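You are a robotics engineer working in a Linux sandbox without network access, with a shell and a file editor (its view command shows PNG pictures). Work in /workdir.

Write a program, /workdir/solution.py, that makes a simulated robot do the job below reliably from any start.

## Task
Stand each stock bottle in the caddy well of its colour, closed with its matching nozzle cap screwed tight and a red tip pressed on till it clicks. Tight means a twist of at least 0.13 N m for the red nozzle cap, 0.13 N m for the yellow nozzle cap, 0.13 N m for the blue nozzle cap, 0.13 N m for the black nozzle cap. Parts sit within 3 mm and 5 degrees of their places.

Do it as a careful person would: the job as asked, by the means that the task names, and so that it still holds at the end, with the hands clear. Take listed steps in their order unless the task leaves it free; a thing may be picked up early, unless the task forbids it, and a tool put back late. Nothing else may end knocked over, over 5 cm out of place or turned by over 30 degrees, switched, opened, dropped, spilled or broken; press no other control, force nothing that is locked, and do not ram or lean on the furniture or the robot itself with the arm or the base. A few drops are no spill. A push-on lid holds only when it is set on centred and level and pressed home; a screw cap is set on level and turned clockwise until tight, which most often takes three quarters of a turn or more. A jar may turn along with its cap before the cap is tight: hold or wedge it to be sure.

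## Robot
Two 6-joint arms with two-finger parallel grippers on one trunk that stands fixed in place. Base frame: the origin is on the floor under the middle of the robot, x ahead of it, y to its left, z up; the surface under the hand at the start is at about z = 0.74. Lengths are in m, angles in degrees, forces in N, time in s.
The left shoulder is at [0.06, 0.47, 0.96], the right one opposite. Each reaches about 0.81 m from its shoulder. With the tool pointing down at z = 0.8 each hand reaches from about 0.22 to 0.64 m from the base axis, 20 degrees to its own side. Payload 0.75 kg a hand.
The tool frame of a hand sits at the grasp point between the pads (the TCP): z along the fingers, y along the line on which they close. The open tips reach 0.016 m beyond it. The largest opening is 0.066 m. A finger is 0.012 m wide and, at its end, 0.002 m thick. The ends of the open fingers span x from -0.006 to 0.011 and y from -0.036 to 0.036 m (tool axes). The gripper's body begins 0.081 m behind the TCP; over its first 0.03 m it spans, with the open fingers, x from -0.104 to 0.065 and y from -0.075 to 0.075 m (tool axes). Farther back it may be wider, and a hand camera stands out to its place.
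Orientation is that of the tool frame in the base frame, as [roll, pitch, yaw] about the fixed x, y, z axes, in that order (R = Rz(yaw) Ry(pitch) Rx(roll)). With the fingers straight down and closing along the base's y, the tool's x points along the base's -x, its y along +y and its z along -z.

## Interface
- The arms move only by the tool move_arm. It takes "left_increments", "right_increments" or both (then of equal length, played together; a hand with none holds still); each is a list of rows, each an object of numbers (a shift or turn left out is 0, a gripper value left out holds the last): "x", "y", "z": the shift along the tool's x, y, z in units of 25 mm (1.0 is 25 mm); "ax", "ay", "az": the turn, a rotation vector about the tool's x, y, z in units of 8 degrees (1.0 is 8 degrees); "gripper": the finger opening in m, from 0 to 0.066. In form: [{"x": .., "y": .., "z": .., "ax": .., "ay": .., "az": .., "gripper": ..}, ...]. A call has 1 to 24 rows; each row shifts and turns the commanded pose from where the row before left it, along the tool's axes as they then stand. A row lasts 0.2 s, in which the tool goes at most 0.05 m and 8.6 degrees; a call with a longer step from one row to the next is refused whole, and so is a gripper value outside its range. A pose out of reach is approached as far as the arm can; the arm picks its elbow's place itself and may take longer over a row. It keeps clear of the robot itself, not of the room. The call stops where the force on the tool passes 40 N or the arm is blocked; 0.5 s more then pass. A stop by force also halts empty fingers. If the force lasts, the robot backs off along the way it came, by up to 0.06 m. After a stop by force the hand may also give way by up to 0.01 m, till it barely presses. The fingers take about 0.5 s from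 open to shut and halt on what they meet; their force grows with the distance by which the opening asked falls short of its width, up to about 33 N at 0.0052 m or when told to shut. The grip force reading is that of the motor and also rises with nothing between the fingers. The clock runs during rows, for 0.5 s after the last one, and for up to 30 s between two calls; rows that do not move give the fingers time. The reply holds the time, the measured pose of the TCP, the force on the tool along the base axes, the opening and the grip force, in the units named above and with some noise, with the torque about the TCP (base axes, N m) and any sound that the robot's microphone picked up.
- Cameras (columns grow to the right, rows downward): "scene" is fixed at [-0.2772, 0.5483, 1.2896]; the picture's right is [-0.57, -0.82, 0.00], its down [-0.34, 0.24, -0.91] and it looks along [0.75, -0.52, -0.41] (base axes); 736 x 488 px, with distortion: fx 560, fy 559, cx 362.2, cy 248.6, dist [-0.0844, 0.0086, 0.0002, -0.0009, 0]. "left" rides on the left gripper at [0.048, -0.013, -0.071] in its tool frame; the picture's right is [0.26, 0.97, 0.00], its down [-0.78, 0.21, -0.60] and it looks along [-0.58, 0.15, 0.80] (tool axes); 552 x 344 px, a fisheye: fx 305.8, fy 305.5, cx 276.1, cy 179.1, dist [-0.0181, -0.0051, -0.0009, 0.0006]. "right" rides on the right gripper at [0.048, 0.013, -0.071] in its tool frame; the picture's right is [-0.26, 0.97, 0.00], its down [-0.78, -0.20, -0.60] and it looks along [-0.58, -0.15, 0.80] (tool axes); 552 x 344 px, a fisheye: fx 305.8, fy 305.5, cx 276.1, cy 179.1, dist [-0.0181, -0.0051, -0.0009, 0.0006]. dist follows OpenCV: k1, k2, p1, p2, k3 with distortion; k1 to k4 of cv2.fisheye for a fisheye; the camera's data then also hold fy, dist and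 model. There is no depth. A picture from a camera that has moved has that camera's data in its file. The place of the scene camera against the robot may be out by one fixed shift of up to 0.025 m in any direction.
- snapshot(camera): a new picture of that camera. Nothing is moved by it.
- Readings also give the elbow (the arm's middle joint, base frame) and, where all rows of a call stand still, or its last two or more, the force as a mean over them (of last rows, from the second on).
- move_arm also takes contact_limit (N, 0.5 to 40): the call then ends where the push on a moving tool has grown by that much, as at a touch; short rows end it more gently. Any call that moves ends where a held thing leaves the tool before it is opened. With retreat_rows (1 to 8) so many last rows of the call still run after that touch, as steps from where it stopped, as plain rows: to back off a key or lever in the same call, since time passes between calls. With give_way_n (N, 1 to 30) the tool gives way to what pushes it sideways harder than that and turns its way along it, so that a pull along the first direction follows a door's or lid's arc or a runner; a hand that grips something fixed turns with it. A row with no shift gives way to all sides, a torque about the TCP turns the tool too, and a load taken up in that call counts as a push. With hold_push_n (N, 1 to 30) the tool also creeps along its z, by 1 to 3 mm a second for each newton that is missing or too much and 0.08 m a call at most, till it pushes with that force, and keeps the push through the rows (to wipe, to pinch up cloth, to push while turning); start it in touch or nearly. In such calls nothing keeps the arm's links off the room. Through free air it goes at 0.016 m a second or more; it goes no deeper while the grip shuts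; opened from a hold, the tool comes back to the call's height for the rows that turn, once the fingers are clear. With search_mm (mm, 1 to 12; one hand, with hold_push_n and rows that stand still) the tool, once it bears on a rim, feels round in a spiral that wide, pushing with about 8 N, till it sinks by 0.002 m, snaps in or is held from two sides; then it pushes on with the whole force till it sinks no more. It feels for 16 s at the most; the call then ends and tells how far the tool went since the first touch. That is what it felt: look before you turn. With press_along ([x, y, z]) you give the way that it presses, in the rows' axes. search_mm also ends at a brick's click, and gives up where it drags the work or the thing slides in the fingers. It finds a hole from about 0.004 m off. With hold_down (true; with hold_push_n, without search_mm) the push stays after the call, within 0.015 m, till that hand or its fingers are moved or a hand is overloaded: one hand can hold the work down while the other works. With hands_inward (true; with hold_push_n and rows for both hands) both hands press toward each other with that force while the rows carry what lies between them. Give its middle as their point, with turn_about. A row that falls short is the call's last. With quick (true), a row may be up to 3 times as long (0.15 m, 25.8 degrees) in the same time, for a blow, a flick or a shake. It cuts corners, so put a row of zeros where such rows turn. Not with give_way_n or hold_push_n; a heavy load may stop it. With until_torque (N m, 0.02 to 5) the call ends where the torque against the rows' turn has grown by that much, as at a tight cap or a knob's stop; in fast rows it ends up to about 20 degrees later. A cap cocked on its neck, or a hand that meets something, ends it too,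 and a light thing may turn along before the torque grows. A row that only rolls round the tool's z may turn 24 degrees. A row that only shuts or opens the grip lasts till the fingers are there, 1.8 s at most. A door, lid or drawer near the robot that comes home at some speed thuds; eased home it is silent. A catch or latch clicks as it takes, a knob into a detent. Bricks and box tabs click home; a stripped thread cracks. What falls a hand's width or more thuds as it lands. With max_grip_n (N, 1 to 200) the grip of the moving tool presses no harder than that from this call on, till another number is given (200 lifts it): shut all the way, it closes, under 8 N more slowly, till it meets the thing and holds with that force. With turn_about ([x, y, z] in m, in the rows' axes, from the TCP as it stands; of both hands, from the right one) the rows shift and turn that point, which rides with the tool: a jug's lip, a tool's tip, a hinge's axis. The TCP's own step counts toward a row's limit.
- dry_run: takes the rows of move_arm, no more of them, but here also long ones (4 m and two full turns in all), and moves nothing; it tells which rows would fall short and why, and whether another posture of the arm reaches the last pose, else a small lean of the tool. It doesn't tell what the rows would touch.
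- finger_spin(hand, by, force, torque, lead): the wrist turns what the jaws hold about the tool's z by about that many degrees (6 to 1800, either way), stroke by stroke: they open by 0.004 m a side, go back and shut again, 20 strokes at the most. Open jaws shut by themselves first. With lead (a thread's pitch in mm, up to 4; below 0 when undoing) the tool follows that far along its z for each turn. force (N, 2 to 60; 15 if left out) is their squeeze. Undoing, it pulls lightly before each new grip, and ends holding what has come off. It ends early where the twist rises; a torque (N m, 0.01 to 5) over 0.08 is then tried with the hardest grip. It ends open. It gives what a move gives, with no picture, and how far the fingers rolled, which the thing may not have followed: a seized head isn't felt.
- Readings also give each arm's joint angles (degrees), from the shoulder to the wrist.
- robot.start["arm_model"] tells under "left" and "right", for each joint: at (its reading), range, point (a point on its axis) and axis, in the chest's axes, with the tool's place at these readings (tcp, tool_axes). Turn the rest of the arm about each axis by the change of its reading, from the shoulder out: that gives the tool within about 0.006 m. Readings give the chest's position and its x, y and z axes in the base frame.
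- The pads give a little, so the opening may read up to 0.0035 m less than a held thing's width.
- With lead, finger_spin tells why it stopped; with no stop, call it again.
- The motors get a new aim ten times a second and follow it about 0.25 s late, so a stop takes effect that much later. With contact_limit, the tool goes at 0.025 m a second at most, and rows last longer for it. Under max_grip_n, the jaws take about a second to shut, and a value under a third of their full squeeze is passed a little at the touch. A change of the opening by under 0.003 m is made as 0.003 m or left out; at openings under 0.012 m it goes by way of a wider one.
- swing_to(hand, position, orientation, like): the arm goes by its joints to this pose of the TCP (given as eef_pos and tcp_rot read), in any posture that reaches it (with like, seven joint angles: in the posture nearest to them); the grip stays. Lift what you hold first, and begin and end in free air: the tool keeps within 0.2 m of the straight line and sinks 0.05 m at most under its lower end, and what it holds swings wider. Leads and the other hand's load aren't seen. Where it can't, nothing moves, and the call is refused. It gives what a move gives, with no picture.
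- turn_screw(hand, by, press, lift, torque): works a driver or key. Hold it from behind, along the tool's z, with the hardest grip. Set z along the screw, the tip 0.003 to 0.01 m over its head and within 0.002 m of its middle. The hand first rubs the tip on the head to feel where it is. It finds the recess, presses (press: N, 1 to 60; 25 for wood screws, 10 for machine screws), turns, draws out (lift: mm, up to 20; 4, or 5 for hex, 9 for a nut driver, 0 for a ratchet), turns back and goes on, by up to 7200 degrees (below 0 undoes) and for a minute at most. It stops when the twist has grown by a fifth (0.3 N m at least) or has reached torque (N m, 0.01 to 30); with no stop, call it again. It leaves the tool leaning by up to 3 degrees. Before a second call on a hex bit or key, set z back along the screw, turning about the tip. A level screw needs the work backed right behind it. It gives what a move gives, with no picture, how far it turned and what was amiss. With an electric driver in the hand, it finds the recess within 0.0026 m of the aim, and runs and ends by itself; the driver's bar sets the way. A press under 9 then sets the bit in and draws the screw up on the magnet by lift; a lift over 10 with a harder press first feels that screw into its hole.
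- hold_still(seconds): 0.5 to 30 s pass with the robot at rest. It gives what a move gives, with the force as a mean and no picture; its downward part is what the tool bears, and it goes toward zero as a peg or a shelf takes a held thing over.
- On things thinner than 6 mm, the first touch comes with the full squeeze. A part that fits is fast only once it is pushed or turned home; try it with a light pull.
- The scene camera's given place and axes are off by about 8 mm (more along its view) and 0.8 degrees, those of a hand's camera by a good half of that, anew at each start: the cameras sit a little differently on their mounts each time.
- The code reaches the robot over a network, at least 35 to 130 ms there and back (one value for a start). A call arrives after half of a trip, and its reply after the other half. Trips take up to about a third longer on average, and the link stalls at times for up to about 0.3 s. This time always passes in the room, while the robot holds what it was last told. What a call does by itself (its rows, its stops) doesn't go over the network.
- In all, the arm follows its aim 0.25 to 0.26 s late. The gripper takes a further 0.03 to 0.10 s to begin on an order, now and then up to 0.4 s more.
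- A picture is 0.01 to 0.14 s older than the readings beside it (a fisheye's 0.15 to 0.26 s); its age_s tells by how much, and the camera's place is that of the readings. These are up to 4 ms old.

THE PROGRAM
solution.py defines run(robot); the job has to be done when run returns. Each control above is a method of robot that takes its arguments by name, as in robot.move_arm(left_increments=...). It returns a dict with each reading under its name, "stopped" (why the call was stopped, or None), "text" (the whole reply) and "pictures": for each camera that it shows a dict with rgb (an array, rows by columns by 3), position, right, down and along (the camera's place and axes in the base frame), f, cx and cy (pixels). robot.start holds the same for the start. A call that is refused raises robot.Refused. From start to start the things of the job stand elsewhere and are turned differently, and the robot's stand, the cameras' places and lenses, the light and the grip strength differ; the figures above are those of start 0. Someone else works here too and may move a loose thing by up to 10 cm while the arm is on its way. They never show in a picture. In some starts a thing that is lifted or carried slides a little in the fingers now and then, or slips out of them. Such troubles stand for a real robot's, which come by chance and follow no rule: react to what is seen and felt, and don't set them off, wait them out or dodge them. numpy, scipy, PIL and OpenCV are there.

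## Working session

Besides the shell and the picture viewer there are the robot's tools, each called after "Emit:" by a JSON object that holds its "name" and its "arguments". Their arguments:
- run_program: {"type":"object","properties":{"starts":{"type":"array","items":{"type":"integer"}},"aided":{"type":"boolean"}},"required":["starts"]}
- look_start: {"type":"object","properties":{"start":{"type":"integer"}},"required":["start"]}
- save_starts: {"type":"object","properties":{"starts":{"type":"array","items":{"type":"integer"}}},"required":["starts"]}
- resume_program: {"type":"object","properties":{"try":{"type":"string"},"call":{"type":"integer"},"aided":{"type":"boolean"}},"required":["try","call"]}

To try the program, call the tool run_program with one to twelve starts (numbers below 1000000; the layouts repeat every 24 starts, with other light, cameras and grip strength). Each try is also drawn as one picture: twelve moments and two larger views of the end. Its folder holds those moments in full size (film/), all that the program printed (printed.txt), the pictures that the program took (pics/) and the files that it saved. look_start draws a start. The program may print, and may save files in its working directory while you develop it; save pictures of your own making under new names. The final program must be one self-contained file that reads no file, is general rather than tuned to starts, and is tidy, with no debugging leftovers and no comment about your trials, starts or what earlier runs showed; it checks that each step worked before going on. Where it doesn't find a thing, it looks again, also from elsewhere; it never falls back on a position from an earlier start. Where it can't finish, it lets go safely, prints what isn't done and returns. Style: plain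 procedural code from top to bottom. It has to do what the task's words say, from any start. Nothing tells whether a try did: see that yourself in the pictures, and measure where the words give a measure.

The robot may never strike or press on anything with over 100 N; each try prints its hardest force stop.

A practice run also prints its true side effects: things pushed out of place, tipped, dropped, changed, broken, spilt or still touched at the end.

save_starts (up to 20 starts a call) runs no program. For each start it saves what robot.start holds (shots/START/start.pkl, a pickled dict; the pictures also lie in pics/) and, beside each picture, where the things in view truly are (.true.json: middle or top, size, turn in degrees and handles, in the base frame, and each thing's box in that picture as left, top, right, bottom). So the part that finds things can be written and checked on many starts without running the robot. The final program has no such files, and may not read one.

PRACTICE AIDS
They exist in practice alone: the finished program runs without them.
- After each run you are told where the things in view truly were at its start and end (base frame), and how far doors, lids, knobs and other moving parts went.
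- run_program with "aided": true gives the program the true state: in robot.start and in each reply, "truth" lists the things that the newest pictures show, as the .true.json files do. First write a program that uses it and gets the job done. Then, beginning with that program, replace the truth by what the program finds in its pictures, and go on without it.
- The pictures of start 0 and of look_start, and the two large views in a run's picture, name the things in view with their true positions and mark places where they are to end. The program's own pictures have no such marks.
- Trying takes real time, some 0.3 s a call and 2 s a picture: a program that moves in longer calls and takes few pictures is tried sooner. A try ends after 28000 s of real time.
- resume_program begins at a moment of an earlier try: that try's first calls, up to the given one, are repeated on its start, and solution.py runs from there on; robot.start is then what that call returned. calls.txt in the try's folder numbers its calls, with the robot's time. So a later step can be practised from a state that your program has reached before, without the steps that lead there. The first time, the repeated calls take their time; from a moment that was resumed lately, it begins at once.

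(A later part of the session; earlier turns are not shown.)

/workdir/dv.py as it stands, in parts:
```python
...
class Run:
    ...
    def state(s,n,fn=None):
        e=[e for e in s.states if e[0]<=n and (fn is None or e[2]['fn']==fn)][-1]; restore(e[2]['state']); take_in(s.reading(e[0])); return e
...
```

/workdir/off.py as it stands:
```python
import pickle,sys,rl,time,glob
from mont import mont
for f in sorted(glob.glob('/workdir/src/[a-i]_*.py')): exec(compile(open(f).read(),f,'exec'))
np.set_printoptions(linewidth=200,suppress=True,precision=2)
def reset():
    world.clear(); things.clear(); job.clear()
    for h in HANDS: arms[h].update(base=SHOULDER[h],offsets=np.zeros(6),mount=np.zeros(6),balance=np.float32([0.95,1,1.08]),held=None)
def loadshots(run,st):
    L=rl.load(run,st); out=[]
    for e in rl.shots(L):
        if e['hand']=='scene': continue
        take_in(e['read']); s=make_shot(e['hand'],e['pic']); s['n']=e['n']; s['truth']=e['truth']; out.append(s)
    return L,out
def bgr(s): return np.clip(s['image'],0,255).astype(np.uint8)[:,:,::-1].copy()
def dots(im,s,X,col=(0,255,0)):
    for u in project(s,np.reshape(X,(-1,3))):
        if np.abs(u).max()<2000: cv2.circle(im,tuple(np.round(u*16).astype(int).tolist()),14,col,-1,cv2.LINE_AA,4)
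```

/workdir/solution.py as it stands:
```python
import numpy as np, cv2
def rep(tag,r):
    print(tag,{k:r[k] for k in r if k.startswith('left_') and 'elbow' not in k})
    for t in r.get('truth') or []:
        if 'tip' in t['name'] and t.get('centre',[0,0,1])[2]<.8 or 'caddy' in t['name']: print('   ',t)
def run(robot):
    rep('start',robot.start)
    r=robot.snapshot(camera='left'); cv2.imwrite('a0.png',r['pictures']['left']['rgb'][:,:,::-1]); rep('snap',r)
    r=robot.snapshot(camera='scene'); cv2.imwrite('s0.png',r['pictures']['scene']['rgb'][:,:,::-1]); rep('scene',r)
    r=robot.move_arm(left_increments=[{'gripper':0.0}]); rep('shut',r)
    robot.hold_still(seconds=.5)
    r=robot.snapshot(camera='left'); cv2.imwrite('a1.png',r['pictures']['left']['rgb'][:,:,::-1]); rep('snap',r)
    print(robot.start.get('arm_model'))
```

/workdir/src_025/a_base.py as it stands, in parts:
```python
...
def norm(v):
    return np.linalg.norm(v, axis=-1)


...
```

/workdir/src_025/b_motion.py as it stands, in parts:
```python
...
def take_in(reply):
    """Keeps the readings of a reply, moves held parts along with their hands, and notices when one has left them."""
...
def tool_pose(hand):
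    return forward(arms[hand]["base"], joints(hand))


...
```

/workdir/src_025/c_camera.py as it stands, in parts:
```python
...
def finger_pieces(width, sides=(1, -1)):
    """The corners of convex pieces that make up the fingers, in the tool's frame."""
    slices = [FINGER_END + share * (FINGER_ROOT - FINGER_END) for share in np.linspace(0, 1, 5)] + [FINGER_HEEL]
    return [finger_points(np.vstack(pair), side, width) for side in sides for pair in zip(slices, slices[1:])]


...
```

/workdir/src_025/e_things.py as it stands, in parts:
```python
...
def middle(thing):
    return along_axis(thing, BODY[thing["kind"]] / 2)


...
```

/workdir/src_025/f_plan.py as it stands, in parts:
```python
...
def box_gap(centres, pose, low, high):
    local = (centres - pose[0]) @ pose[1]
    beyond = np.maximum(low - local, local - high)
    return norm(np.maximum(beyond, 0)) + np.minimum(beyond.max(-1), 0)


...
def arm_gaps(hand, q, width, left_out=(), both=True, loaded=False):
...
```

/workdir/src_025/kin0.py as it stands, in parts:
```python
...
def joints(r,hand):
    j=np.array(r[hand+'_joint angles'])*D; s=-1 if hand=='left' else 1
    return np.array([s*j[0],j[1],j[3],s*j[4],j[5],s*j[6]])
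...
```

```bash
cd /workdir && cp final_025.py solution.py && head -c 1500 runs/026_start226/printed.txt; echo; cat > t63.py <<'E'
from dv import *
import glob,re
for d in sorted(glob.glob('runs/02[124]_start*')):
    run,st=map(int,re.findall(r'(\d+)_start(\d+)',d)[0])
    if st%24 not in (6,22): continue
    r=Run(run,st); T=[(n,e[3].get('truth')) for n,e in sorted(r.by.items()) if e[3].get('truth')]
    cad=[(n,t['tilt'],t['centre']) for n,tt in T for t in tt if 'caddy' in t['name']]
    print(d,cad[0],cad[-1])
    last={}
    for n,tt in T:
        for t in tt:
            if 'bottle' in t['name'] and 'caddy' not in t['name']: last[t['name']]=(t['tilt'],t['centre'])
    print('   ',last)
E
./py t63.py; awk 'length>120' solution.py | wc -l; awk 'length>130' solution.py | wc -l;  awk 'length>140' solution.py | wc -l; awk '{if(length>m)m=length}END{print m}' solution.py; python3 -c "import black" ; python3 -c "import yapf"; python3 -c "import autopep8"
```

```text
start {'left_eef_pos': [0.6261, 0.1287, 0.7619], 'left_tcp_rot': [-152.3, 40.7, 138.4], 'left_contact_force': [-4.0, 2.6, 6.4], 'left_mean force': [-5.52, 3.7, 6.84], 'left_torque': [0.03, -0.01, 0.02], 'left_opening': 0.0, 'left_gripper_force': 17.4, 'left_joint angles': [19.9, 68.2, 0.0, 45.3, 53.8, 53.0, -61.1]}
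    {'name': 'bottle caddy', 'centre': [0.543, -0.015, 0.773], 'size': [0.304, 0.088, 0.048], 'yaw': -90.0, 'tilt': 0, 'foot_top_z': [0.749, 0.797]}
    {'name': 'red nozzle tip', 'centre': [0.613, 0.036, 0.746], 'size': [0.014, 0.014, 0.02], 'yaw': 5.0, 'tilt': 93, 'foot_top_z': [0.737, 0.755]}
snap {}
    {'name': 'bottle caddy', 'centre': [0.543, -0.015, 0.773], 'size': [0.304, 0.088, 0.048], 'yaw': -90.0, 'tilt': 0, 'foot_top_z': [0.749, 0.797]}
    {'name': 'red nozzle tip', 'centre': [0.613, 0.036, 0.746], 'size': [0.014, 0.014, 0.02], 'yaw': 5.0, 'tilt': 93, 'foot_top_z': [0.737, 0.755]}
scene {}
    {'name': 'bottle caddy', 'centre': [0.543, -0.015, 0.773], 'size': [0.304, 0.088, 0.048], 'yaw': -90.0, 'tilt': 0, 'foot_top_z': [0.749, 0.797]}
    {'name': 'red nozzle tip', 'centre': [0.613, 0.036, 0.746], 'size': [0.014, 0.014, 0.02], 'yaw': 5.0, 'tilt': 93, 'foot_top_z': [0.737, 0.755]}
shut {'left_eef_pos': [0.6261, 0.1287, 0.7619], 'left_tcp_rot': [-152.3, 40.7, 138.4], 'left_contact_force': [-3.7, 2.5, 5.6], 'left_mean force': [-4.39, 3.51, 6.09], 'left_torque': [0.01, 0.01, 0.0], 'left_opening': 0.0, 'left_gripper_force': 17.0, 'left_joint angles': [19.
runs/022_start174 (0, 10, [0.512, -0.098, 0.772]) (809, 9, [0.519, -0.099, 0.771])
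    {'red stock bottle': (9, [0.522, -0.211, 0.836]), 'yellow stock bottle': (9, [0.522, -0.136, 0.836]), 'blue stock bottle': (9, [0.523, -0.062, 0.836]), 'black stock bottle': (9, [0.523, 0.015, 0.836])}
runs/022_start190 (0, 7, [0.564, -0.117, 0.773]) (818, 7, [0.565, -0.117, 0.773])
    {'red stock bottle': (7, [0.548, -0.227, 0.84]), 'yellow stock bottle': (7, [0.558, -0.153, 0.839]), 'blue stock bottle': (7, [0.57, -0.08, 0.837]), 'black stock bottle': (7, [0.583, -0.004, 0.835])}
98
47
16
161Traceback (most recent call last):
  File "<string>", line 1, in <module>
    import black
ModuleNotFoundError: No module named 'black'
Traceback (most recent call last):
  File "<string>", line 1, in <module>
    import yapf
ModuleNotFoundError: No module named 'yapf'
Traceback (most recent call last):
  File "<string>", line 1, in <module>
    import autopep8
ModuleNotFoundError: No module named 'autopep8'
```

```bash
cd /workdir && cat src/c_camera.py src/d_calib.py
```

```text
# ---------------------------------------------------------------- pictures

def take_shot(hand):
    wait(0.5)
    return make_shot(hand, job["robot"].snapshot(camera=hand)["pictures"][hand])


def make_shot(hand, picture):
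    p, R = forward(SHOULDER[hand], arms[hand]["read"])
    axes = np.array([picture["right"], picture["down"], picture["along"]], float).T
    shot = dict(hand=hand, reads={side: arms[side]["read"] for side in HANDS}, widths={side: arms[side]["width"] for side in HANDS},
                given=((picture["position"] - p) @ R, R.T @ axes), dist=np.array(picture["dist"], float),
                focus=np.array([picture["f"], picture["fy"]]), middle=np.array([picture["cx"], picture["cy"]]),
                image=cv2.GaussianBlur(np.asarray(picture["rgb"], np.float32), (0, 0), 0.7))
    place_camera(shot)
    return shot


def mount(shot):
    """The shot as seen from the tool's frame."""
    arm = arms[shot["hand"]]
    return dict(shot, at=shot["given"][0] + arm["mount"][:3], axes=turn(arm["mount"][3:]) @ shot["given"][1])


def place_camera(shot):
    arm, local = arms[shot["hand"]], mount(shot)
    p, R = shot["tool"] = forward(arm["base"], shot["reads"][shot["hand"]] + arm["offsets"])
    shot["at"], shot["axes"] = p + R @ local["at"], R @ local["axes"]


def project(shot, points):
    seen = (points - shot["at"]) @ shot["axes"]
    off = np.hypot(seen[..., 0], seen[..., 1]) + 1e-12
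    angle = np.arctan2(off, seen[..., 2])
    square, k = np.minimum(angle, 1.4) ** 2, shot["dist"]
    bent = angle * (1 + square * (k[0] + square * (k[1] + square * (k[2] + square * k[3]))))
    return shot["middle"] + shot["focus"] * seen[..., :2] * (bent / off)[..., None]


def pixel_slopes(shot, points):
    """Pixels of the points, and how they move with the points."""
    pixels = project(shot, points + np.vstack([np.zeros(3), np.eye(3) * 1e-4])[:, None])
    return pixels[0], np.moveaxis(pixels[1:] - pixels[0], 0, -1) * 1e4


def sample(image, pixels):
    """The image at the pixels, zero outside it."""
    count = pixels.size // 2
    flat = np.zeros((count // 256 + 1, 256, 2), np.float32)
    flat.reshape(-1, 2)[:count] = pixels.reshape(-1, 2)
    values = cv2.remap(image, flat, None, cv2.INTER_LINEAR)
    return values.reshape((-1,) + image.shape[2:])[:count].reshape(pixels.shape[:-1] + image.shape[2:])


def blot(mask, shot, corners, margin=2):
    """Takes the convex body with these corners out of the mask."""
    points = (corners[:, None] + np.linspace(0, 1, 7)[:, None, None, None] * (corners - corners[:, None])).reshape(-1, 3) \
        if len(corners) <= 16 else corners
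    points = points[unit(points - shot["at"]) @ shot["axes"][:, 2] > 0.1]
    if len(points) > 2:
        hull = cv2.convexHull(np.round(project(shot, points)).astype(np.int32))
        cv2.fillConvexPoly(mask, hull, 0)
        cv2.polylines(mask, [hull], True, 0, 2 * margin + 1)


def finger_points(points, side, width):
    return points * [1, side, 1] + [0, side * width / 2 + 0.0003, 0]


def finger_pieces(width, sides=(1, -1)):
    """The corners of convex pieces that make up the fingers, in the tool's frame."""
    slices = [FINGER_END + share * (FINGER_ROOT - FINGER_END) for share in np.linspace(0, 1, 5)] + [FINGER_HEEL]
    return [finger_points(np.vstack(pair), side, width) for side in sides for pair in zip(slices, slices[1:])]


def clear_view(shot):
    """A mask of the pixels that neither the own fingers nor the other arm cover."""
    mask, other = np.ones(shot["image"].shape[:2], np.float32), other_hand(shot["hand"])
    for corners in finger_pieces(shot["widths"][shot["hand"]]):
        blot(mask, mount(shot), corners, 3)
    q = shot["reads"][other] + arms[other]["offsets"]
    p, R = forward(arms[other]["base"], q)
    facing = unit(shot["at"] - p) @ R[:, 1] * (shot["widths"][other] < 0.02)
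    for corners in finger_pieces(shot["widths"][other], [side for side in (1, -1) if side * facing > -0.4]):
        blot(mask, shot, p + corners @ R.T, 2)
    centres, radii = arm_balls(other, q, shot["widths"][other])
    distance = norm(centres - shot["at"])
    drawn = ((centres - shot["at"]) @ shot["axes"][:, 2] > 0.2 * distance) & (radii > FINGER_BALLS[:-2, 3].max())
    for (u, v), size in zip(project(shot, centres[drawn]), ((radii + 0.006) / distance)[drawn]):
        cv2.circle(mask, (int(u), int(v)), int(1.15 * size * shot["focus"][0]), 0, -1)
    return mask


def ramp(value, low, high):
    return np.clip((value - low) / (high - low), 0, 1).astype(np.float32)


def colour_maps(shot):
    """For each colour, how much each pixel looks like it."""
    image = shot["image"] * arms[shot["hand"]]["balance"] + 6
    red, green, blue = np.moveaxis(image, 2, 0) / image.max(2)
    light = image.max(2) / np.percentile(image.max(2)[shot["clear"] > 0], 75)
    redness, yellowness = np.maximum(red - green, 0), green - blue
    return dict(red=ramp(redness - 1.5 * np.abs(yellowness), 0.08, 0.4),
                yellow=ramp(yellowness - 0.6 * redness, 0.17, 0.3),
                blue=ramp(-yellowness - redness, 0.08, 0.3),
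                black=ramp(np.log(light), np.log(0.7), np.log(0.24)) * ramp(np.abs(yellowness), 0.22, 0.12) * ramp(redness, 0.4, 0.25),
                wood=np.maximum(ramp(red - blue, 0.08, 0.16) * ramp(redness, 0.55, 0.45), ramp(shot["image"][..., 1], 225, 245)),
                light=light)


def prepare(shot):
    place_camera(shot)
    shot["clear"] = clear_view(shot)
    shot["maps"] = colour_maps(shot)
    return shot


def line_points(a, b, spacing):
    count = max(2, int(norm(b - a) / spacing))
    return a + (np.arange(count)[:, None] + 0.5) / count * (b - a), np.tile(unit(b - a), (count, 1))


def ring_directions(count):
    angles = np.arange(count) * 2 * np.pi / count
    return np.stack([np.cos(angles), np.sin(angles), 0 * angles], 1)


def edge_misses(shot, points, along, outward, reach, origin, inside, clear=None, lenient=0.0, depth=0.0):
    """Seeks the edge across each outline point, up to reach pixels off.

    The map inside is to fall across the edge, or from depth pixels within it; lenient is the weight of an edge where it does not.
    Gives how the misses change as the outline shifts and turns about origin, the misses and their weights;
    a point that is hidden has the weight -1.
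    """
    pixels, slopes = pixel_slopes(shot, points)
    tangent = unit(np.einsum("nij,nj->ni", slopes, along))
    normal = tangent[:, ::-1] * [-1, 1]
    across = np.einsum("ni,nij->nj", normal, slopes)
    sign = np.where(np.sum(across * outward, 1) < 0, -1, 1)[:, None]
    normal, across = normal * sign, across * sign
    steps = np.arange(-reach - 2, reach + 2.01, 0.5)
    probes = pixels[:, None] + normal[:, None] * steps[:, None]
    profile = sample(shot["image"], probes + np.array([-1.2, 0, 1.2])[:, None, None, None] * tangent[:, None]).mean(0)
    strength = norm(profile[:, 2:] - profile[:, :-2])[:, 2:-2]
    free = sample(shot["clear"] if clear is None else clear, probes) > 0.99
    free = free[:, :-6] & free[:, 6:] & free[:, 3:-3]
    values, deeper = sample(inside, probes), sample(inside, probes - depth * normal[:, None])
    fits = np.maximum(ramp(values[:, :-6] - values[:, 6:], 0.0, 0.15), 0.8 * ramp(deeper[:, :-6] - values[:, 6:], 0.0, 0.15))
    fits = np.maximum(fits, np.reshape(lenient, (-1, 1)))
    steps = steps[3:-3]
    merit = np.sqrt(strength) * fits * free * np.exp(-0.5 * (steps / reach) ** 2)
    merit[:, 1:-1] *= (strength[:, 1:-1] >= strength[:, 2:]) & (strength[:, 1:-1] >= strength[:, :-2])
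    best, index = merit[:, 1:-1].argmax(1) + 1, np.arange(len(points))
    before, peak, after = (strength[index, best + k] for k in (-1, 0, 1))
    miss = steps[best] + 0.25 * np.clip((before - after) / (before - 2 * peak + after - 1e-9), -2, 2)
    weight = ramp(peak, 2, 8) * fits[index, best] * (merit[index, best] > 0)
    return np.hstack([across, np.cross(points - origin, across)]), miss, np.where(free[:, len(steps) // 2], weight, -1)


def robust_step(J, miss, weight, spread, wanted, reach):
    """The change that best removes the misses, drawn toward wanted within spread; stray misses count little."""
    change = np.zeros(J.shape[1])
    for k in range(6):
        scale = max(0.6, reach * 0.7 * 0.65 ** k)
        weights = 0.3 * np.maximum(weight, 0) / (1 + ((miss - J @ change) / scale) ** 2) ** 2 / min(scale, 1.5) ** 2
        change = np.linalg.solve(J.T @ (J * weights[:, None]) + np.diag(spread ** -2.0), J.T @ (miss * weights) + wanted / spread ** 2)
    return change


# ---------------------------------------------------------------- the fixtures, and the arms' own errors

def box_corners(pose, low, high):
    return pose[0] + np.array(list(itertools.product(*zip(low, high)))) @ pose[1].T


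def caddy_corners():
    return box_corners(world["caddy"], [*-CADDY_HALF, -CADDY_HEIGHT], [*CADDY_HALF, 0])


def rectangle_outline(half):
    """Points, tangents and outward directions round a rectangle."""
    corners = np.array([[i * half[0], j * half[1], 0] for i, j in ((1, -1), (1, 1), (-1, 1), (-1, -1), (1, -1))])
    points, along = map(np.vstack, zip(*[line_points(a, b, 0.01) for a, b in zip(corners, corners[1:])]))
    return points, along, np.cross(along, EZ)


def caddy_misses(shot, reach, origin, clear=None):
    p, R = world["caddy"]
    outward = np.tile(ring_directions(28), (4, 1))
    rims = np.repeat(WELLS, 28, 0) + WELL_RADIUS * outward, np.cross(EZ, outward), outward
    points, along, outward = (np.vstack(pair) @ R.T for pair in zip(rims, rectangle_outline(CADDY_HALF)))
    lenient = np.arange(len(points)) >= 4 * 28
    return edge_misses(shot, p + points, along, outward, reach, origin, -shot["maps"]["light"], clear, lenient)


def board_misses(shot, reach, origin):
    p, R = world["board"]
    points, along, outward = (part @ R.T for part in rectangle_outline(BOARD_HALF))
    clear = shot["clear"].copy()
    blot(clear, shot, caddy_corners(), 4)
    J, miss, weight = edge_misses(shot, p + points, along, outward, reach, origin, -shot["maps"]["light"], clear)
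    return J, miss, weight * (np.sum((p + points - shot["at"]) * outward, 1) > 0)


def finger_misses(shot, reach):
    """The outline of the open fingers in a shot, against the shift and turn of the camera's mount."""
    local, parts = mount(shot), []
    for side in (1, -1):
        end, root = (finger_points(corners, side, shot["widths"][shot["hand"]]) for corners in (FINGER_END, FINGER_ROOT))
        for a, b, out in ((end[1], root[1], EX), (end[3], root[3], -EX), (end[0], end[3], EZ)):
            points, along = line_points(a, a + 0.85 * (b - a), 0.002)
            parts.append((points, along, np.tile(out, (len(points), 1))))
    clear = np.ones(shot["image"].shape[:2], np.float32)
    J, miss, weight = edge_misses(local, *map(np.vstack, zip(*parts)), reach, local["at"], -shot["image"].max(2) / 255, clear)
    return -J, miss, weight


def fingers_shot(shots):
    """The brightest of several shots for each pixel, which leaves only the fingers dark."""
    shot = dict(shots[0], image=np.max([shot["image"] for shot in shots], 0))
    arm = arms[shot["hand"]]
    for reach in (30, 24, 16, 10, 6, 3):
        arm["mount"] += robust_step(*finger_misses(shot, reach), ERROR_SPREAD[9:] * [1, 1, 1, 0.01, 0.01, 0.01], -arm["mount"], reach)
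    return shot


def find_wells(shot, height):
    """Places where a dark round hole shows in wood at this height."""
    step = 0.002
    grid = np.stack(np.meshgrid(np.arange(0.24, 0.74, step), np.arange(-0.42, 0.36, step), [height], indexing="ij"), -1)[:, :, 0]
    pixels = project(shot, grid)
    light = cv2.GaussianBlur(np.log(sample(shot["maps"]["light"], pixels) + 0.05), (0, 0), 1)
    wood = sample(shot["maps"]["wood"] * shot["clear"], pixels) > 0.5
    score = np.zeros(light.shape, np.float32)
    for direction in ring_directions(16)[:, :2]:
        outer, inner = (tuple(-np.round(direction * radius / step).astype(int)) for radius in (0.032, 0.021))
        rise = np.roll(light, outer, (0, 1)) - np.roll(light, inner, (0, 1))
        score += np.clip(rise / 0.25, -1, 1) * np.roll(wood, outer, (0, 1)) * np.roll(wood, inner, (0, 1)) / 16
    score = cv2.GaussianBlur(score, (0, 0), 2)
    return grid[(score == cv2.dilate(score, np.ones((25, 25)))) & (score > 0.55)]


def sight_caddy(shot):
    """The caddy as one shot shows it, told by its holes and colour marks: merit, pose, and which well is seen where."""
    holes = find_wells(shot, BOARD_Z + CADDY_HEIGHT)
    if len(holes) == 0:
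        return 0, None, []
    R = about(2, np.arange(0, 360, 3) * DEG)
    p = holes[:, None, None] - np.einsum("aij,kj->kai", R, WELLS)

    def shown(name, places):
        pixels = project(shot, p[..., None, :] + np.einsum("aij,kj->aki", R, places))
        return (2 * sample(shot["maps"][name], pixels) - 1) * sample(shot["clear"], pixels)

    wells = p[..., None, :] + np.einsum("aij,kj->aki", R, WELLS)
    gaps = norm(wells[..., None, :] - holes)
    merit = ramp(gaps.min(-1), 0.016, 0.004).sum(-1) + 0.3 * shown("wood", WELLS).sum(-1)
    for k in (0, 2):
        marks = WELLS[k] + MARK_OFFSET + np.array([[x, y, 0] for x in (-0.008, 0.008) for y in (-0.003, 0, 0.003)])
        merit = merit + shown(COLOURS[k], marks).max(-1)
    best = np.unravel_index(merit.argmax(), merit.shape)
    seen = [(k, project(shot, holes[gap.argmin()])) for k, gap in enumerate(gaps[best]) if gap.min() < 0.014]
    return merit[best], (p[best], R[best[2]]), seen


def table_grid(step, height):
    return np.stack(np.meshgrid(np.arange(0.18, 0.86, step), np.arange(-0.62, 0.62, step), [height], indexing="ij"), -1)[:, :, 0]


def find_board(shots):
    """The grey board is where the wood of the table ends all round."""
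    step = 0.004
    grid, votes, counts = table_grid(step, BOARD_Z - 0.001), 0, 0.5
    for shot in shots:
        clear, pixels = shot["clear"].copy(), project(shot, grid)
        blot(clear, shot, caddy_corners())
        votes = votes + sample((2 * shot["maps"]["wood"] - 1) * clear, pixels)
        counts = counts + sample(clear, pixels)
    offsets = np.stack(np.meshgrid(*[np.arange(-90, 91) * step] * 2, indexing="ij"), -1)
    found = []
    for yaw in np.arange(-110, -69, 2) * DEG:
        beyond = (np.abs(offsets @ about(2, yaw)[:2, :2]) - BOARD_HALF).max(-1)
        score = cv2.filter2D(np.float32(votes / counts), -1, np.float32(np.sign(beyond) * (np.abs(beyond) < 0.025)), borderType=cv2.BORDER_CONSTANT)
        found.append((score.max(), grid.reshape(-1, 3)[score.argmax()], about(2, yaw)))
    return max(found, key=lambda entry: entry[0])[1:]


def camera_twists(shot, origin):
    """How the camera shifts and turns about origin with each of its arm's 15 errors."""
    arm, R = arms[shot["hand"]], shot["tool"][1]
    twists = np.zeros((6, 15))
    twists[:, :6] = joint_twists(arm["base"], shot["reads"][shot["hand"]] + arm["offsets"], origin)
    twists[:3, 6:9], twists[:3, 9:12] = np.eye(3), R
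    twists[:3, 12:], twists[3:, 12:] = np.cross(R.T, origin - shot["at"]).T, R
    return twists


def shifted(pose, change, origin):
    R = turn(change[3:])
    return origin + R @ (pose[0] - origin) + change[:3], R @ pose[1]


def adjust(shots, sightings, fingers, reach):
    """One step that fits the errors of both arms and the poses of caddy and board to what the shots show."""
    origin, blocks = world["caddy"][0], []

    def add(hand, arm_part, miss, weight, column=0, own=0):
        J = np.zeros((len(miss), 42))
        J[:, column:column + 6] = own
        J[:, 15 * HANDS.index(hand):][:, :15] = arm_part
        blocks.append((J, miss, weight))

    for shot, column, (J, miss, weight) in sightings(origin):
        add(shot["hand"], -J @ camera_twists(shot, origin), miss, weight, column, J)
    for shot in fingers:
        J, miss, weight = finger_misses(shot, 3)
        add(shot["hand"], np.hstack([np.zeros((len(J), 9)), J]), miss, weight)
    errors = [np.r_[arms[hand]["offsets"], arms[hand]["base"] - SHOULDER[hand], arms[hand]["mount"]] for hand in HANDS]
    level = np.r_[0, 0, BOARD_Z + CADDY_HEIGHT - origin[2], np.cross(world["caddy"][1][:, 2], EZ)]
    spread = np.r_[ERROR_SPREAD, ERROR_SPREAD, 0.05, 0.05, 0.003, 0.05, 0.05, 0.1, 0.05, 0.05, 1e-6, 1e-6, 1e-6, 0.1]
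    change = robust_step(*map(np.concatenate, zip(*blocks)), spread, np.r_[-errors[0], -errors[1], level, np.zeros(6)], reach)
    for hand, error in zip(HANDS, errors + change[:30].reshape(2, 15)):
        arms[hand].update(offsets=error[:6], base=SHOULDER[hand] + error[6:9], mount=error[9:])
    world["caddy"] = shifted(world["caddy"], change[30:36], origin)
    if "board" in world:
        world["board"] = shifted(world["board"], change[36:], origin)
    for shot in shots:
        place_camera(shot)


def well_misses(shot, seen, origin):
    p, R = world["caddy"]
    points = p + WELLS[[k for k, _ in seen]] @ R.T
    pixels, slopes = pixel_slopes(shot, points)
    J = np.concatenate([slopes, np.cross((points - origin)[:, None], slopes)], -1)
    return J.reshape(-1, 6), (np.array([pixel for _, pixel in seen]) - pixels).ravel(), np.ones(2 * len(seen))


def balance_colours(shots):
    """Sets each camera's gains so that the board looks grey."""
    p, R = world["board"]
    points = p + (np.random.default_rng(0).uniform(-0.9, 0.9, (400, 3)) * [*BOARD_HALF, 0]) @ R.T
    for hand in HANDS:
        seen = []
        for shot in shots:
            clear, pixels = shot["clear"].copy(), project(shot, points)
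            blot(clear, shot, caddy_corners())
            if shot["hand"] == hand:
                seen.append(sample(shot["image"], pixels)[sample(clear, pixels) > 0.99])
        seen = np.vstack(seen) + 1
        arms[hand]["balance"] = np.float32(1 / np.median(seen / seen[:, 1:2], 0))


def calibrate(shots):
    """Finds caddy and board, and from them the errors of the arms' readings. Tells whether the shots then agree."""
    fingers = [fingers_shot([shot for shot in shots if shot["hand"] == hand]) for hand in HANDS]
    sighted = [(shot, *sight_caddy(prepare(shot))) for shot in shots]
    sighted = [entry for entry in sighted if entry[1] > 2.4]
    if min(sum(entry[0]["hand"] == hand for entry in sighted) for hand in HANDS) < 2:
        return False
    world["caddy"] = max(sighted, key=lambda entry: entry[1])[2]
    for reach in (60, 30, 12, 5):
        adjust(shots, lambda origin: [(shot, 30, well_misses(shot, seen, origin)) for shot, _, _, seen in sighted], fingers, reach)
    world["board"] = find_board(shots)
    balance_colours(shots)
    world["board"] = find_board([prepare(shot) for shot in shots])
    for reach in (10, 8, 6, 4, 3, 2, 2):
        adjust(shots, lambda origin: [(shot, column, misses(shot, reach, origin)) for shot in shots
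                                      for column, misses in ((30, caddy_misses), (36, board_misses))], fingers, reach)
    agreement = []
    for hand in HANDS:
        _, miss, weight = map(np.concatenate, zip(*[caddy_misses(shot, 3, shot["at"]) for shot in shots if shot["hand"] == hand]))
        agreement.append(np.mean(np.abs(miss[weight > 0.5]) < 1.2))
    return min(agreement) > 0.75
```

```bash
cd /workdir && sed -n 80,260p src/e_things.py
```

```text
    radius, pixel = RADIUS[thing["kind"]], norm(middle(thing) - shot["at"]) / shot["focus"][0]
    points, along, outward, coloured = outline(thing, shot["at"], max(3.5 * pixel, radius / 8))
    worth = np.minimum(1.4 * norm(project(shot, points + pixel * along) - project(shot, points)), 1)
    J, miss, weight = edge_misses(shot, points, along, outward, reach, middle(thing), shot["maps"][thing["colour"]], clear,
                                  np.where(coloured, 0.25, 0.6), radius / pixel * (0.35 if thing["kind"] == "bottle" else 0.05))
    inner, outer = (project(shot, points + share * radius * unit(outward)) for share in (-0.35, 0.3))
    contrast = sample(shot["maps"][thing["colour"]], inner) * sample(clear, inner) - sample(shot["maps"][thing["colour"]], outer)
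    sunk = (beyond_edge("caddy", CADDY_HALF, points) < 0) & ((points - world["caddy"][0]) @ world["caddy"][1][:, 2] < 0.004)
    return J, miss, np.where(sunk, -1, weight), coloured, contrast, worth


def views_of(thing, shots, most=8):
    """The nearest shots that show some of the part, each with its clear view."""
    views = []
    for shot in sorted(shots, key=lambda shot: norm(middle(thing) - shot["at"])):
        pixels = project(shot, hull_points(thing, 8))
        if len(views) < most and sample(shot["clear"], pixels).mean() > 0.1:
            clear = view_of(thing, shot)
            if sample(clear, pixels).mean() > 0.1:
                views.append((shot, clear))
    return views


def reach_for(thing, shot, slack):
    """The pixels within which to seek the edges of a part that may be off by slack."""
    return int(min(3 + slack * shot["focus"][0] / norm(middle(thing) - shot["at"]), 40))


def fit(thing, views, spread, frame=np.eye(3), slack=0.005):
    """The part moved to where its outline meets the edges in the views, with how well they agree then.

    spread tells how far it may shift and turn along the axes of frame, slack how far off the edges may be at first.
    """
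    thing, total, axes = dict(thing, agreement=0, contrast=0, evidence=0, match=0, shown=0), np.zeros(6), np.kron(np.eye(2), frame)
    if not views:
        return thing
    for share in (1, 0.7, 0.5, 0.3, 0.15, 0):
        reaches = [reach_for(thing, shot, share * slack) for shot, _ in views]
        blocks = [thing_misses(thing, *view, reach) for view, reach in zip(views, reaches)]
        J, miss, weight, coloured, contrast, worth = map(np.concatenate, zip(*blocks))
        change = robust_step(J @ axes, miss, weight, np.array(spread), -total, max(reaches))
        total += change
        thing["p"], thing["axis"] = shifted((thing["p"], thing["axis"]), axes @ change, middle(thing))
    left, shown = miss - J @ axes @ change, weight >= 0
    met = np.clip(weight / 0.5, 0, 1) * np.exp(-0.5 * (left / 1.3) ** 2)
    thing["shown"] = shown.sum()
    thing["match"] = np.sum((weight > 0.12) & (np.abs(left) < 2)) / (shown.sum() + 5)
    thing["agreement"] = met[shown & coloured].sum() / (np.sum(shown & coloured) + 5)
    thing["contrast"] = contrast[shown & coloured].sum() / (np.sum(shown & coloured) + 5)
    thing["evidence"] = (met - 0.4 + (contrast - 0.2) * coloured)[shown] @ worth[shown]
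    return thing


def levelled(thing):
    """The part standing or lying flat on board or table under its middle."""
    kind, axis = thing["kind"], thing["axis"]
    flat = EZ if axis[2] > 0.7 else unit(unit(axis * [1, 1, 0]) - EZ * 0.05 * (kind == "tip"))
    centre = np.r_[middle(thing)[:2], ground(middle(thing)) + resting_height(kind, flat)]
    return dict(thing, p=centre - flat * BODY[kind] / 2, axis=flat)


def rested(thing):
    """The part laid exactly on board or table, if it stands or lies flat there."""
    level = levelled(thing)
    near = angle_between(thing["axis"], level["axis"]) < (10 if thing["kind"] == "tip" else 5) * DEG
    return level if near and norm(middle(level) - middle(thing)) < 0.004 else thing


def votes(maps, points):
    """How much the points look like the colour, over the shots that show them."""
    seen = sum(sample(image, project(shot, points)) for shot, image in maps)
    return seen[..., 0] / (seen[..., 1] + 0.3)


def likely_poses(part, shots, centre, extent):
    """A few poses, well apart, in which the part would fill a patch of its colour and no more."""
    kind, radius, half, maps = part["kind"], RADIUS[part["kind"]], BODY[part["kind"]] / 2, []
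    for shot in shots:
        clear = shot["clear"].copy()
        for corners in [caddy_corners()] + [hull_points(other) for other in other_things(part)]:
            blot(clear, shot, corners, 1)
        maps.append((shot, np.dstack([shot["maps"][part["colour"]] * clear, clear])))
    grid = np.stack(np.meshgrid(*[np.arange(c - e, c + e, 0.45 * radius) for c, e in zip(centre[:2], extent)], [0.0]), -1)[:, :, 0]
    grid[..., 2] = ground(grid)
    allowed = (beyond_edge("caddy", CADDY_HALF, grid) > 0.5 * radius) & (grid[..., 0] > world["board"][0][0] - 0.21)
    ring = ring_directions(6)
    inner = np.vstack([0.55 * radius * ring[k::2] + z * half * EZ for k, z in ((0, -0.75), (1, 0), (0, 0.75))])
    outer = np.vstack([1.7 * radius * ring[k::2] + z * half * EZ for k, z in ((0, -0.5), (1, 0.5))]
                      + [0.5 * radius * ring[::2] + z * (half + 0.7 * radius) * EZ for z in (-1, 1)])
    found = []
    for tilt in {"bottle": (0, 50, 90), "cap": (0, 20, 90, 140), "tip": (0, 55, 93, 130)}[kind]:
        axes = np.sin(tilt * DEG) * ring_directions(16 if tilt else 1) + np.cos(tilt * DEG) * EZ
        places = grid + resting_height(kind, axes[0]) * EZ
        near = votes(maps, places)
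        standing_out = (near - cv2.blur(near, (11, 11))) * allowed
        standing_out *= standing_out > 0.5 * cv2.dilate(standing_out, np.ones((7, 7)))
        places = places.reshape(-1, 3)[np.argsort(-standing_out.ravel())[:400]]
        turns = np.array([turn_onto(EZ, axis).T for axis in axes])
        fills, spills = (votes(maps, places[:, None, None] + points @ turns).mean(-1) for points in (inner, outer))
        scores = (fills - 0.9 * spills).ravel()
        for _ in range(3 if tilt else 6):
            best = scores.argmax()
            place, axis = places[best // len(axes)], axes[best % len(axes)]
            found.append((scores[best], dict(part, p=place - half * axis, axis=axis)))
            scores[np.repeat(norm(places - place) < (2 if tilt else 0.8) * radius, len(axes))] = -1
    top = max(score for score, _ in found)
    return [pose for score, pose in found if score > max(0.08, 0.5 * top)]


def turned_round(thing):
    """The part as it would lie with its ends exchanged."""
    axis = thing["axis"] * [-1, -1, 1 if is_flat(thing) else -1]
    return dict(thing, p=middle(thing) - axis * BODY[thing["kind"]] / 2, axis=axis)


def is_flat(thing):
    return abs(thing["axis"][2]) < 0.06 or thing["axis"][2] > 0.999


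def refit(thing, shots):
    """The best fit of a part that rests at its place or, if it fits poorly there, a little beside it."""
    spread = [0.005, 0.005, 0.0003, 0.005, 0.005, 0.3] if is_flat(thing) else [0.004, 0.004, 0.001, 0.04, 0.04, 0.2]
    best = fit(thing, views_of(thing, shots), spread, slack=0.006)
    if best["shown"] > 15 and best["match"] < 0.75:
        for shift in np.vstack([0.007 * ring_directions(6), 0.015 * ring_directions(12)]):
            guess = dict(thing, p=thing["p"] + shift)
            seen = fit(guess, views_of(guess, shots), spread)
            if seen["evidence"] > best["evidence"] + 3 and seen["match"] > max(best["match"], 0.6):
                best = seen
    return best


def likelier(tilted, level):
    """A part is taken to be tilted only if that fits clearly better."""
    return level if level["evidence"] > tilted["evidence"] - 0.1 * abs(tilted["evidence"]) else tilted


def best_fit(thing, shots, slack):
    """The best of the fits for a part as guessed, level, on the other side of the board's edge and, if it lies, the other way round."""
    views, lying, flat = views_of(thing, shots), abs(thing["axis"][2]) < 0.7 and thing["kind"] != "cap", is_flat(thing)
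    spread = [0.01, 0.01, 0.0005, 0.01, 0.01, 0.3] if flat else [0.01, 0.01, 0.002, 0.1, 0.1, 0.3]
    fits = [fit(thing, views, spread, slack=slack)]
    if flat and abs(beyond_edge("board", BOARD_HALF, middle(fits[0]))) < RADIUS[thing["kind"]]:
        level = middle(thing)[2] - resting_height(thing["kind"], thing["axis"])
        step = (BOARD_Z - TABLE_Z) * np.sign(BOARD_Z + TABLE_Z - 2 * level)
        fits.append(fit(dict(fits[0], p=fits[0]["p"] + step * EZ), views, spread, slack=slack))
        fits = [max(fits, key=lambda entry: entry["evidence"])]
    if lying:
        fits.append(fit(turned_round(fits[0]), views, spread, slack=0.003))
    best = max(fits, key=lambda entry: entry["evidence"])
    return rested(best) if flat else likelier(best, best_fit(levelled(best), shots, slack))


def well_floor(colour):
    p, R = world["caddy"]
    return p + R @ (WELLS[COLOURS.index(colour)] - WELL_DEPTH * EZ), R[:, 2]


def perches(part):
    """The places and axes off the ground that a part may have: in a well, on a neck or on a nozzle."""
    if part["kind"] == "bottle":
        return [well_floor(colour) for colour in COLOURS]
    below, height = ("bottle", CAP_SET) if part["kind"] == "cap" else ("cap", TIP_HOME + 0.003)
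    return [(along_axis(thing, height), thing["axis"]) for thing in things if thing["kind"] == below and thing["axis"][2] > 0.9 and not thing["riders"]]


def plausible(thing, least=0.6):
    """Seen from above a bottle shows little of its colour, so edges all along its outline make up for that."""
    return thing["agreement"] + max(thing["match"] - 0.7, 0) > least and thing["contrast"] > (0.08 if thing["match"] > 0.8 else 0.15)


def search(part, shots, centres, extent, least=0.6):
    """The part where the shots show it best within regions round these centres, or None."""
    poses = [pose for centre in centres for pose in likely_poses(part, shots, centre, extent)]
    poses += [dict(part, p=p, axis=axis) for p, axis in perches(part)]
    if "p" in part:
        poses.append(refit(part, shots))
    fits = [best_fit(pose, shots, 0.6 * RADIUS[part["kind"]]) for pose in poses]
    found = max((entry for entry in fits if plausible(entry, least)), key=lambda entry: entry["evidence"], default=None)
    return found and best_fit(found, shots, 0.002)
```

```bash
cd /workdir && cat > t64.py <<'E'
from dv import *
from scipy.spatial import ConvexHull
def dense(width):
    P=[]
    for c in finger_pieces(width):
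        h=ConvexHull(c)
        for s in h.simplices:
            a,b,d=c[s]; n=int(max(norm(a-b),norm(a-d),norm(b-d))/.0015)+1
            P+=[a+(b-a)*i/n+(d-a)*j/n for i in range(n+1) for j in range(n+1-i)]
    return np.array(P)
def exact(p,R,w):
    D=dense(w); X=p+D@R.T; out=[]
    for nm,g in (('table',X[:,2]-TABLE_Z),('board',box_gap(X,world['board'],[*-BOARD_HALF,-.1],[*BOARD_HALF,0])),('caddy',box_gap(X,world['caddy'],[*-CADDY_HALF,-.1],[*CADDY_HALF,0]))):
        k=g.argmin(); out.append('%s %.1f at tool%s'%(nm,g[k]*1000,np.round(D[k]*1000)))
    return ' | '.join(out)
if __name__=='__main__':
  ims=[]
  for run,st,n in ((18,106,706),(21,154,732),(22,178,722)):
    r=Run(run,st); r.state(n,'grasp'); 
    for m in range(n-12,n+2):
        e=r.by[m]
        if e[1]=='snapshot':
            (h,pc),=e[3]['pictures'].items(); ims.append(cv2.imdecode(pc['rgb'],1)); print(m,'snap',[ (t['centre'],t['tilt']) for t in e[3]['truth'] if 'tip' in t['name'] and t['centre'][2]<.8]); continue
        arms['left']['held']=None; take_in(e[3]); p,R=tool_pose('left')
        print(m,e[1][:4],np.round(p*1000,1),'o%.1f'%(arms['left']['width']*1000),np.round(joints('left')/DEG,1),exact(p,R,arms['left']['width']),np.round(arm_gaps('left',joints('left'),arms['left']['width'])[3:6]*1000,1))
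    f=[e for e in r.fits if e[0]<=n][-1][2]['after']; print('  tip',np.round(middle(f)*1000,1),f['axis'], 'in tool',(middle(f)-p)@R*1000,f['axis']@R)
E
./py t64.py 2>&1 | cut -c1-260
```

```text
694 move [619.6 133.1 763.2] o18.5 [ -20.4   65.2   49.9  -50.3   50.9 -107.5] table 9.0 at tool[ -2. -11.  16.] | board 7.0 at tool[-2. 11. 16.] | caddy 2.3 at tool[  8.  33. -33.] [ 8.4  6.  -1.3]
695 move [616.  134.7 758.6] o18.5 [ -20.4   65.2   50.7  -50.2   51.  -106.4] table 4.3 at tool[ -2. -11.  16.] | board 1.1 at tool[-2. 12. 15.] | caddy 0.0 at tool[ 14.  33. -34.] [ 3.7  0.5 -5.5]
696 move [617.7 135.5 759.7] o18.5 [ -20.3   65.2   50.4  -50.    51.1 -107.2] table 5.5 at tool[ -2. -11.  16.] | board 3.2 at tool[-2. 12. 14.] | caddy 1.8 at tool[ 12.  33. -34.] [ 4.8  2.5 -3.4]
697 move [622.7 133.8 756.3] o18.3 [ -20.4   66.8   47.8  -49.3   51.2 -108.2] table 2.1 at tool[ -2. -10.  16.] | board 4.7 at tool[-3. 15.  8.] | caddy 4.0 at tool[ 12.  36. -39.] [ 1.4  3.3 -0.3]
698 move [623.9 132.5 756.3] o18.3 [ -20.3   66.9   47.9  -50.5   50.8 -108.2] table 2.1 at tool[ -2. -10.  16.] | board 5.7 at tool[-3. 15.  7.] | caddy 3.9 at tool[ 10.  38. -41.] [1.4 1.7 0.7]
699 move [623.6 132.5 756.3] o18.7 [ -20.4   66.9   47.7  -49.7   50.9 -108.3] table 2.1 at tool[ -2. -11.  16.] | board 5.3 at tool[-3. 15.  7.] | caddy 3.5 at tool[ 10.  38. -41.] [1.4 2.8 0.2]
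700 move [623.6 132.4 756.2] o18.7 [ -20.4   66.9   47.6  -49.7   50.9 -108.3] table 2.0 at tool[ -2. -11.  16.] | board 5.2 at tool[-3. 15.  7.] | caddy 3.3 at tool[ 10.  38. -41.] [1.3 2.7 0.1]
701 move [623.7 132.4 756.1] o18.5 [ -20.5   66.9   47.7  -49.7   50.7 -108.3] table 1.9 at tool[ -2. -11.  16.] | board 5.3 at tool[-3. 15.  7.] | caddy 3.3 at tool[ 10.  38. -41.] [1.3 2.7 0.2]
702 move [623.6 132.3 756.2] o18.7 [ -20.4   67.    47.5  -49.7   51.  -108.3] table 2.0 at tool[ -2. -11.  16.] | board 5.2 at tool[-3. 15.  7.] | caddy 3.3 at tool[ 10.  38. -41.] [1.3 2.8 0.1]
703 move [623.5 132.3 756.2] o18.9 [ -20.5   66.9   47.7  -49.7   50.9 -108.3] table 2.0 at tool[ -2. -11.  16.] | board 5.1 at tool[-3. 15.  7.] | caddy 3.1 at tool[ 11.  37. -41.] [ 1.3  2.8 -0.1]
704 move [623.4 132.3 756.2] o19.1 [ -20.5   66.9   47.8  -49.8   50.8 -108.3] table 2.0 at tool[ -2. -11.  16.] | board 4.9 at tool[-3. 15.  8.] | caddy 3.0 at tool[ 11.  38. -41.] [ 1.3  2.7 -0.3]
705 move [623.3 132.1 756.2] o19.4 [ -20.5   66.7   48.4  -50.4   50.3 -107.8] table 2.0 at tool[ -2. -11.  16.] | board 4.8 at tool[-3. 15.  8.] | caddy 2.7 at tool[ 11.  37. -40.] [ 1.3  1.9 -0.7]
706 move [622.1 131.4 755.6] o11.0 [ -20.6   66.6   48.5  -50.2   50.3 -108. ] table 2.1 at tool[-2. -7. 16.] | board 5.8 at tool[-4. 13.  4.] | caddy 3.9 at tool[ 11.  36. -43.] [1.4 1.8 1.8]
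707 move [601.8 124.4 765.8] o11.0 [ -22.    64.    50.4  -46.4   53.7 -111.7] table 11.6 at tool[-2. -7. 16.] | board 4.2 at tool[-2. -5. 16.] | caddy -7.8 at tool[  2.  25. -22.] [ 10.9   2.8 -10.2]
  tip [622.2 116.5 746.5] [-0.37  0.93 -0.05] in tool [  1.18 -20.14  21.03] [-0.8   0.02 -0.6 ]
720 hold [612.9 160.6 787.2] o19.0 [ -18.7   60.    53.4  -43.8   55.5 -110.3] table 32.2 at tool[ -2. -11.  16.] | board 27.9 at tool[-2. 10. 16.] | caddy 16.3 at tool[11. 20. -4.] [31.6 26.2 14.9]
721 snap [([0.622, 0.115, 0.746], 93)]
722 move [618.5 136.7 761.5] o19.0 [ -20.8   65.9   46.7  -43.9   53.8 -113.1] table 6.6 at tool[ -2. -11.  16.] | board 5.8 at tool[-2. 12. 14.] | caddy 2.9 at tool[  8.  34. -34.] [ 5.9  5.1 -0.8]
723 move [616.7 136.9 758.8] o18.9 [ -20.9   65.8   47.3  -43.9   53.4 -113.2] table 3.9 at tool[ -2. -11.  16.] | board 2.8 at tool[-2. 13. 13.] | caddy 1.4 at tool[ 10.  34. -35.] [ 3.2  2.2 -3.2]
724 move [615.4 134.4 761.6] o19.0 [ -21.2   65.7   46.8  -43.2   54.1 -113.3] table 6.7 at tool[ -2. -11.  16.] | board 3.3 at tool[-2. 11. 16.] | caddy -0.2 at tool[  8.  33. -33.] [ 6.   2.3 -3.5]
725 move [617.1 134.  763.1] o19.0 [ -21.2   65.4   47.5  -43.8   53.1 -113.3] table 8.2 at tool[ -2. -11.  16.] | board 5.8 at tool[-2. 11. 16.] | caddy 0.4 at tool[  5.  33. -33.] [ 7.6  4.8 -1.5]
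726 move [616.1 136.8 762.6] o19.0 [ -20.8   65.4   47.7  -44.4   53.8 -113. ] table 7.6 at tool[ -2. -11.  16.] | board 4.8 at tool[-2. 11. 16.] | caddy 1.6 at tool[  8.  33. -32.] [ 7.   3.7 -1.8]
727 move [620.7 134.5 757.6] o18.9 [ -21.    67.1   45.   -43.4   53.9 -113.6] table 2.7 at tool[ -2. -11.  16.] | board 5.1 at tool[-3. 14.  9.] | caddy 2.7 at tool[  9.  36. -39.] [ 2.1  3.9 -0.2]
728 move [621.5 134.5 757.3] o18.4 [ -21.    67.1   45.1  -43.6   53.5 -113.8] table 2.5 at tool[ -2. -11.  16.] | board 5.7 at tool[-3. 15.  8.] | caddy 3.1 at tool[  8.  37. -41.] [1.8 4.7 0.7]
729 move [621.2 134.3 757.4] o18.9 [ -21.    67.    45.2  -43.4   53.5 -113.9] table 2.5 at tool[ -2. -11.  16.] | board 5.4 at tool[-3. 15.  9.] | caddy 2.7 at tool[  8.  36. -39.] [1.9 4.3 0.2]
730 move [620.8 134.2 757.6] o19.5 [ -21.1   66.9   45.3  -43.3   53.5 -114. ] table 2.7 at tool[ -2. -11.  16.] | board 5.0 at tool[-3. 15.  9.] | caddy 2.1 at tool[  7.  36. -39.] [ 2.   3.9 -0.4]
731 move [621.1 134.2 757.5] o18.9 [ -21.1   66.7   45.8  -43.5   53.  -114. ] table 2.7 at tool[ -2. -11.  16.] | board 5.4 at tool[-3. 15.  9.] | caddy 2.3 at tool[  8.  36. -39.] [2.  4.3 0. ]
732 move [620.1 133.6 756.6] o10.7 [ -21.2   66.8   45.7  -43.3   53.1 -114. ] table 2.4 at tool[-2. -7. 16.] | board 6.5 at tool[-4. 12.  6.] | caddy 3.6 at tool[  8.  35. -42.] [1.8 4.6 2.3]
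733 move [617.6 131.2 795.6] o10.7 [ -21.5   62.3   46.9  -41.3   55.8 -117. ] table 41.3 at tool[-2. -7. 16.] | board 36.7 at tool[-2.  7. 16.] | caddy 12.1 at tool[ -7.  21. -14.] [40.7 35.1  9.3]
  tip [631.  108.2 746.5] [ 0.23 -0.97 -0.05] in tool [ -9.06 -12.32  53.65] [0.73 0.13 0.67]
710 move [339.3 -21.9 833.1] o18.5 [-57.4  44.8 113.1   9.7 -62.4  -4. ] table 65.4 at tool[ 33.  16. -52.] | board 71.4 at tool[ 31.  52. -52.] | caddy 133.3 at tool[ 31.  52. -52.] [ 31.2  67.9 123.4]
711 move [605.4 179.2 846.9] o18.5 [-23.1  41.9  74.3 -26.7  35.3 -96. ] table 89.3 at tool[-2. 11. 16.] | board 81.3 at tool[-2. 11. 16.] | caddy 46.1 at tool[ 8. 11. 16.] [88.9 79.9 45.6]
712 move [612.1 161.3 785.9] o18.5 [ -17.8   59.6   56.   -49.8   54.4 -104.2] table 31.5 at tool[ -2. -11.  16.] | board 27.1 at tool[-2. 10. 16.] | caddy 16.6 at tool[12. 20. -3.] [30.8 25.5 15.3]
713 hold [612.4 161.2 785.9] o18.5 [ -17.8   59.7   55.9  -49.9   54.4 -104.1] table 31.6 at tool[ -2. -11.  16.] | board 27.3 at tool[-2. 10. 16.] | caddy 16.8 at tool[12. 20. -3.] [30.9 25.6 15.5]
714 snap [([0.622, 0.115, 0.746], 93)]
715 move [616.4 139.8 759.9] o18.5 [ -20.    63.9   52.9  -50.9   50.  -105.7] table 5.7 at tool[ -2. -11.  16.] | board 4.1 at tool[-2. 12. 14.] | caddy 3.3 at tool[ 14.  33. -33.] [ 5.   3.5 -2.1]
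716 move [616.5 136.8 760.8] o18.5 [ -20.3   63.9   52.6  -50.7   49.8 -107. ] table 6.5 at tool[ -2. -11.  16.] | board 4.8 at tool[-2. 12. 14.] | caddy 1.7 at tool[ 11.  33. -34.] [ 5.9  4.1 -3. ]
717 move [619.2 134.4 756.4] o18.1 [ -20.5   65.    51.3  -50.6   49.4 -107.3] table 2.2 at tool[ -2. -10.  16.] | board 4.0 at tool[-3. 14.  9.] | caddy 1.5 at tool[ 10.  35. -39.] [ 1.6  2.9 -2.1]
718 move [620.  134.  756.3] o18.1 [ -20.4   65.4   50.6  -50.7   49.8 -107.2] table 2.1 at tool[ -2. -10.  16.] | board 4.5 at tool[-3. 15.  8.] | caddy 2.0 at tool[ 10.  36. -39.] [ 1.5  2.6 -1.4]
719 move [620.  133.9 756.3] o18.1 [ -20.5   65.4   50.4  -50.6   49.9 -107.4] table 2.1 at tool[ -2. -10.  16.] | board 4.5 at tool[-3. 15.  8.] | caddy 2.0 at tool[ 10.  36. -39.] [ 1.4  2.8 -1.3]
720 move [619.7 133.7 756.5] o18.9 [ -20.6   65.4   50.4  -50.    49.9 -107.8] table 2.2 at tool[ -2. -11.  16.] | board 4.1 at tool[-3. 15.  9.] | caddy 1.3 at tool[ 10.  36. -39.] [ 1.5  3.  -2. ]
721 move [619.1 133.3 756.5] o18.1 [ -20.6   65.3   50.6  -50.1   49.8 -107.7] table 2.3 at tool[ -2. -10.  16.] | board 3.9 at tool[-3. 14.  9.] | caddy 1.0 at tool[ 10.  36. -39.] [ 1.6  2.8 -2.2]
722 move [617.8 130.7 756.9] o11.1 [ -20.8   65.2   50.7  -50.4   49.7 -107.6] table 3.3 at tool[-2. -7. 16.] | board 5.2 at tool[-3. 11.  7.] | caddy 1.1 at tool[  8.  34. -41.] [ 2.6  3.6 -0.3]
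723 move [615.7 130.9 793.7] o11.1 [ -20.9   60.6   52.3  -47.9   52.1 -110.9] table 40.0 at tool[-2. -7. 16.] | board 35.2 at tool[-2.  8. 16.] | caddy 9.2 at tool[ -8.  22. -16.] [39.4 33.6  6. ]
  tip [630.9 109.3 746.6] [ 0.28 -0.96 -0.05] in tool [-11.6  -14.42  50.79] [0.69 0.08 0.72]
```

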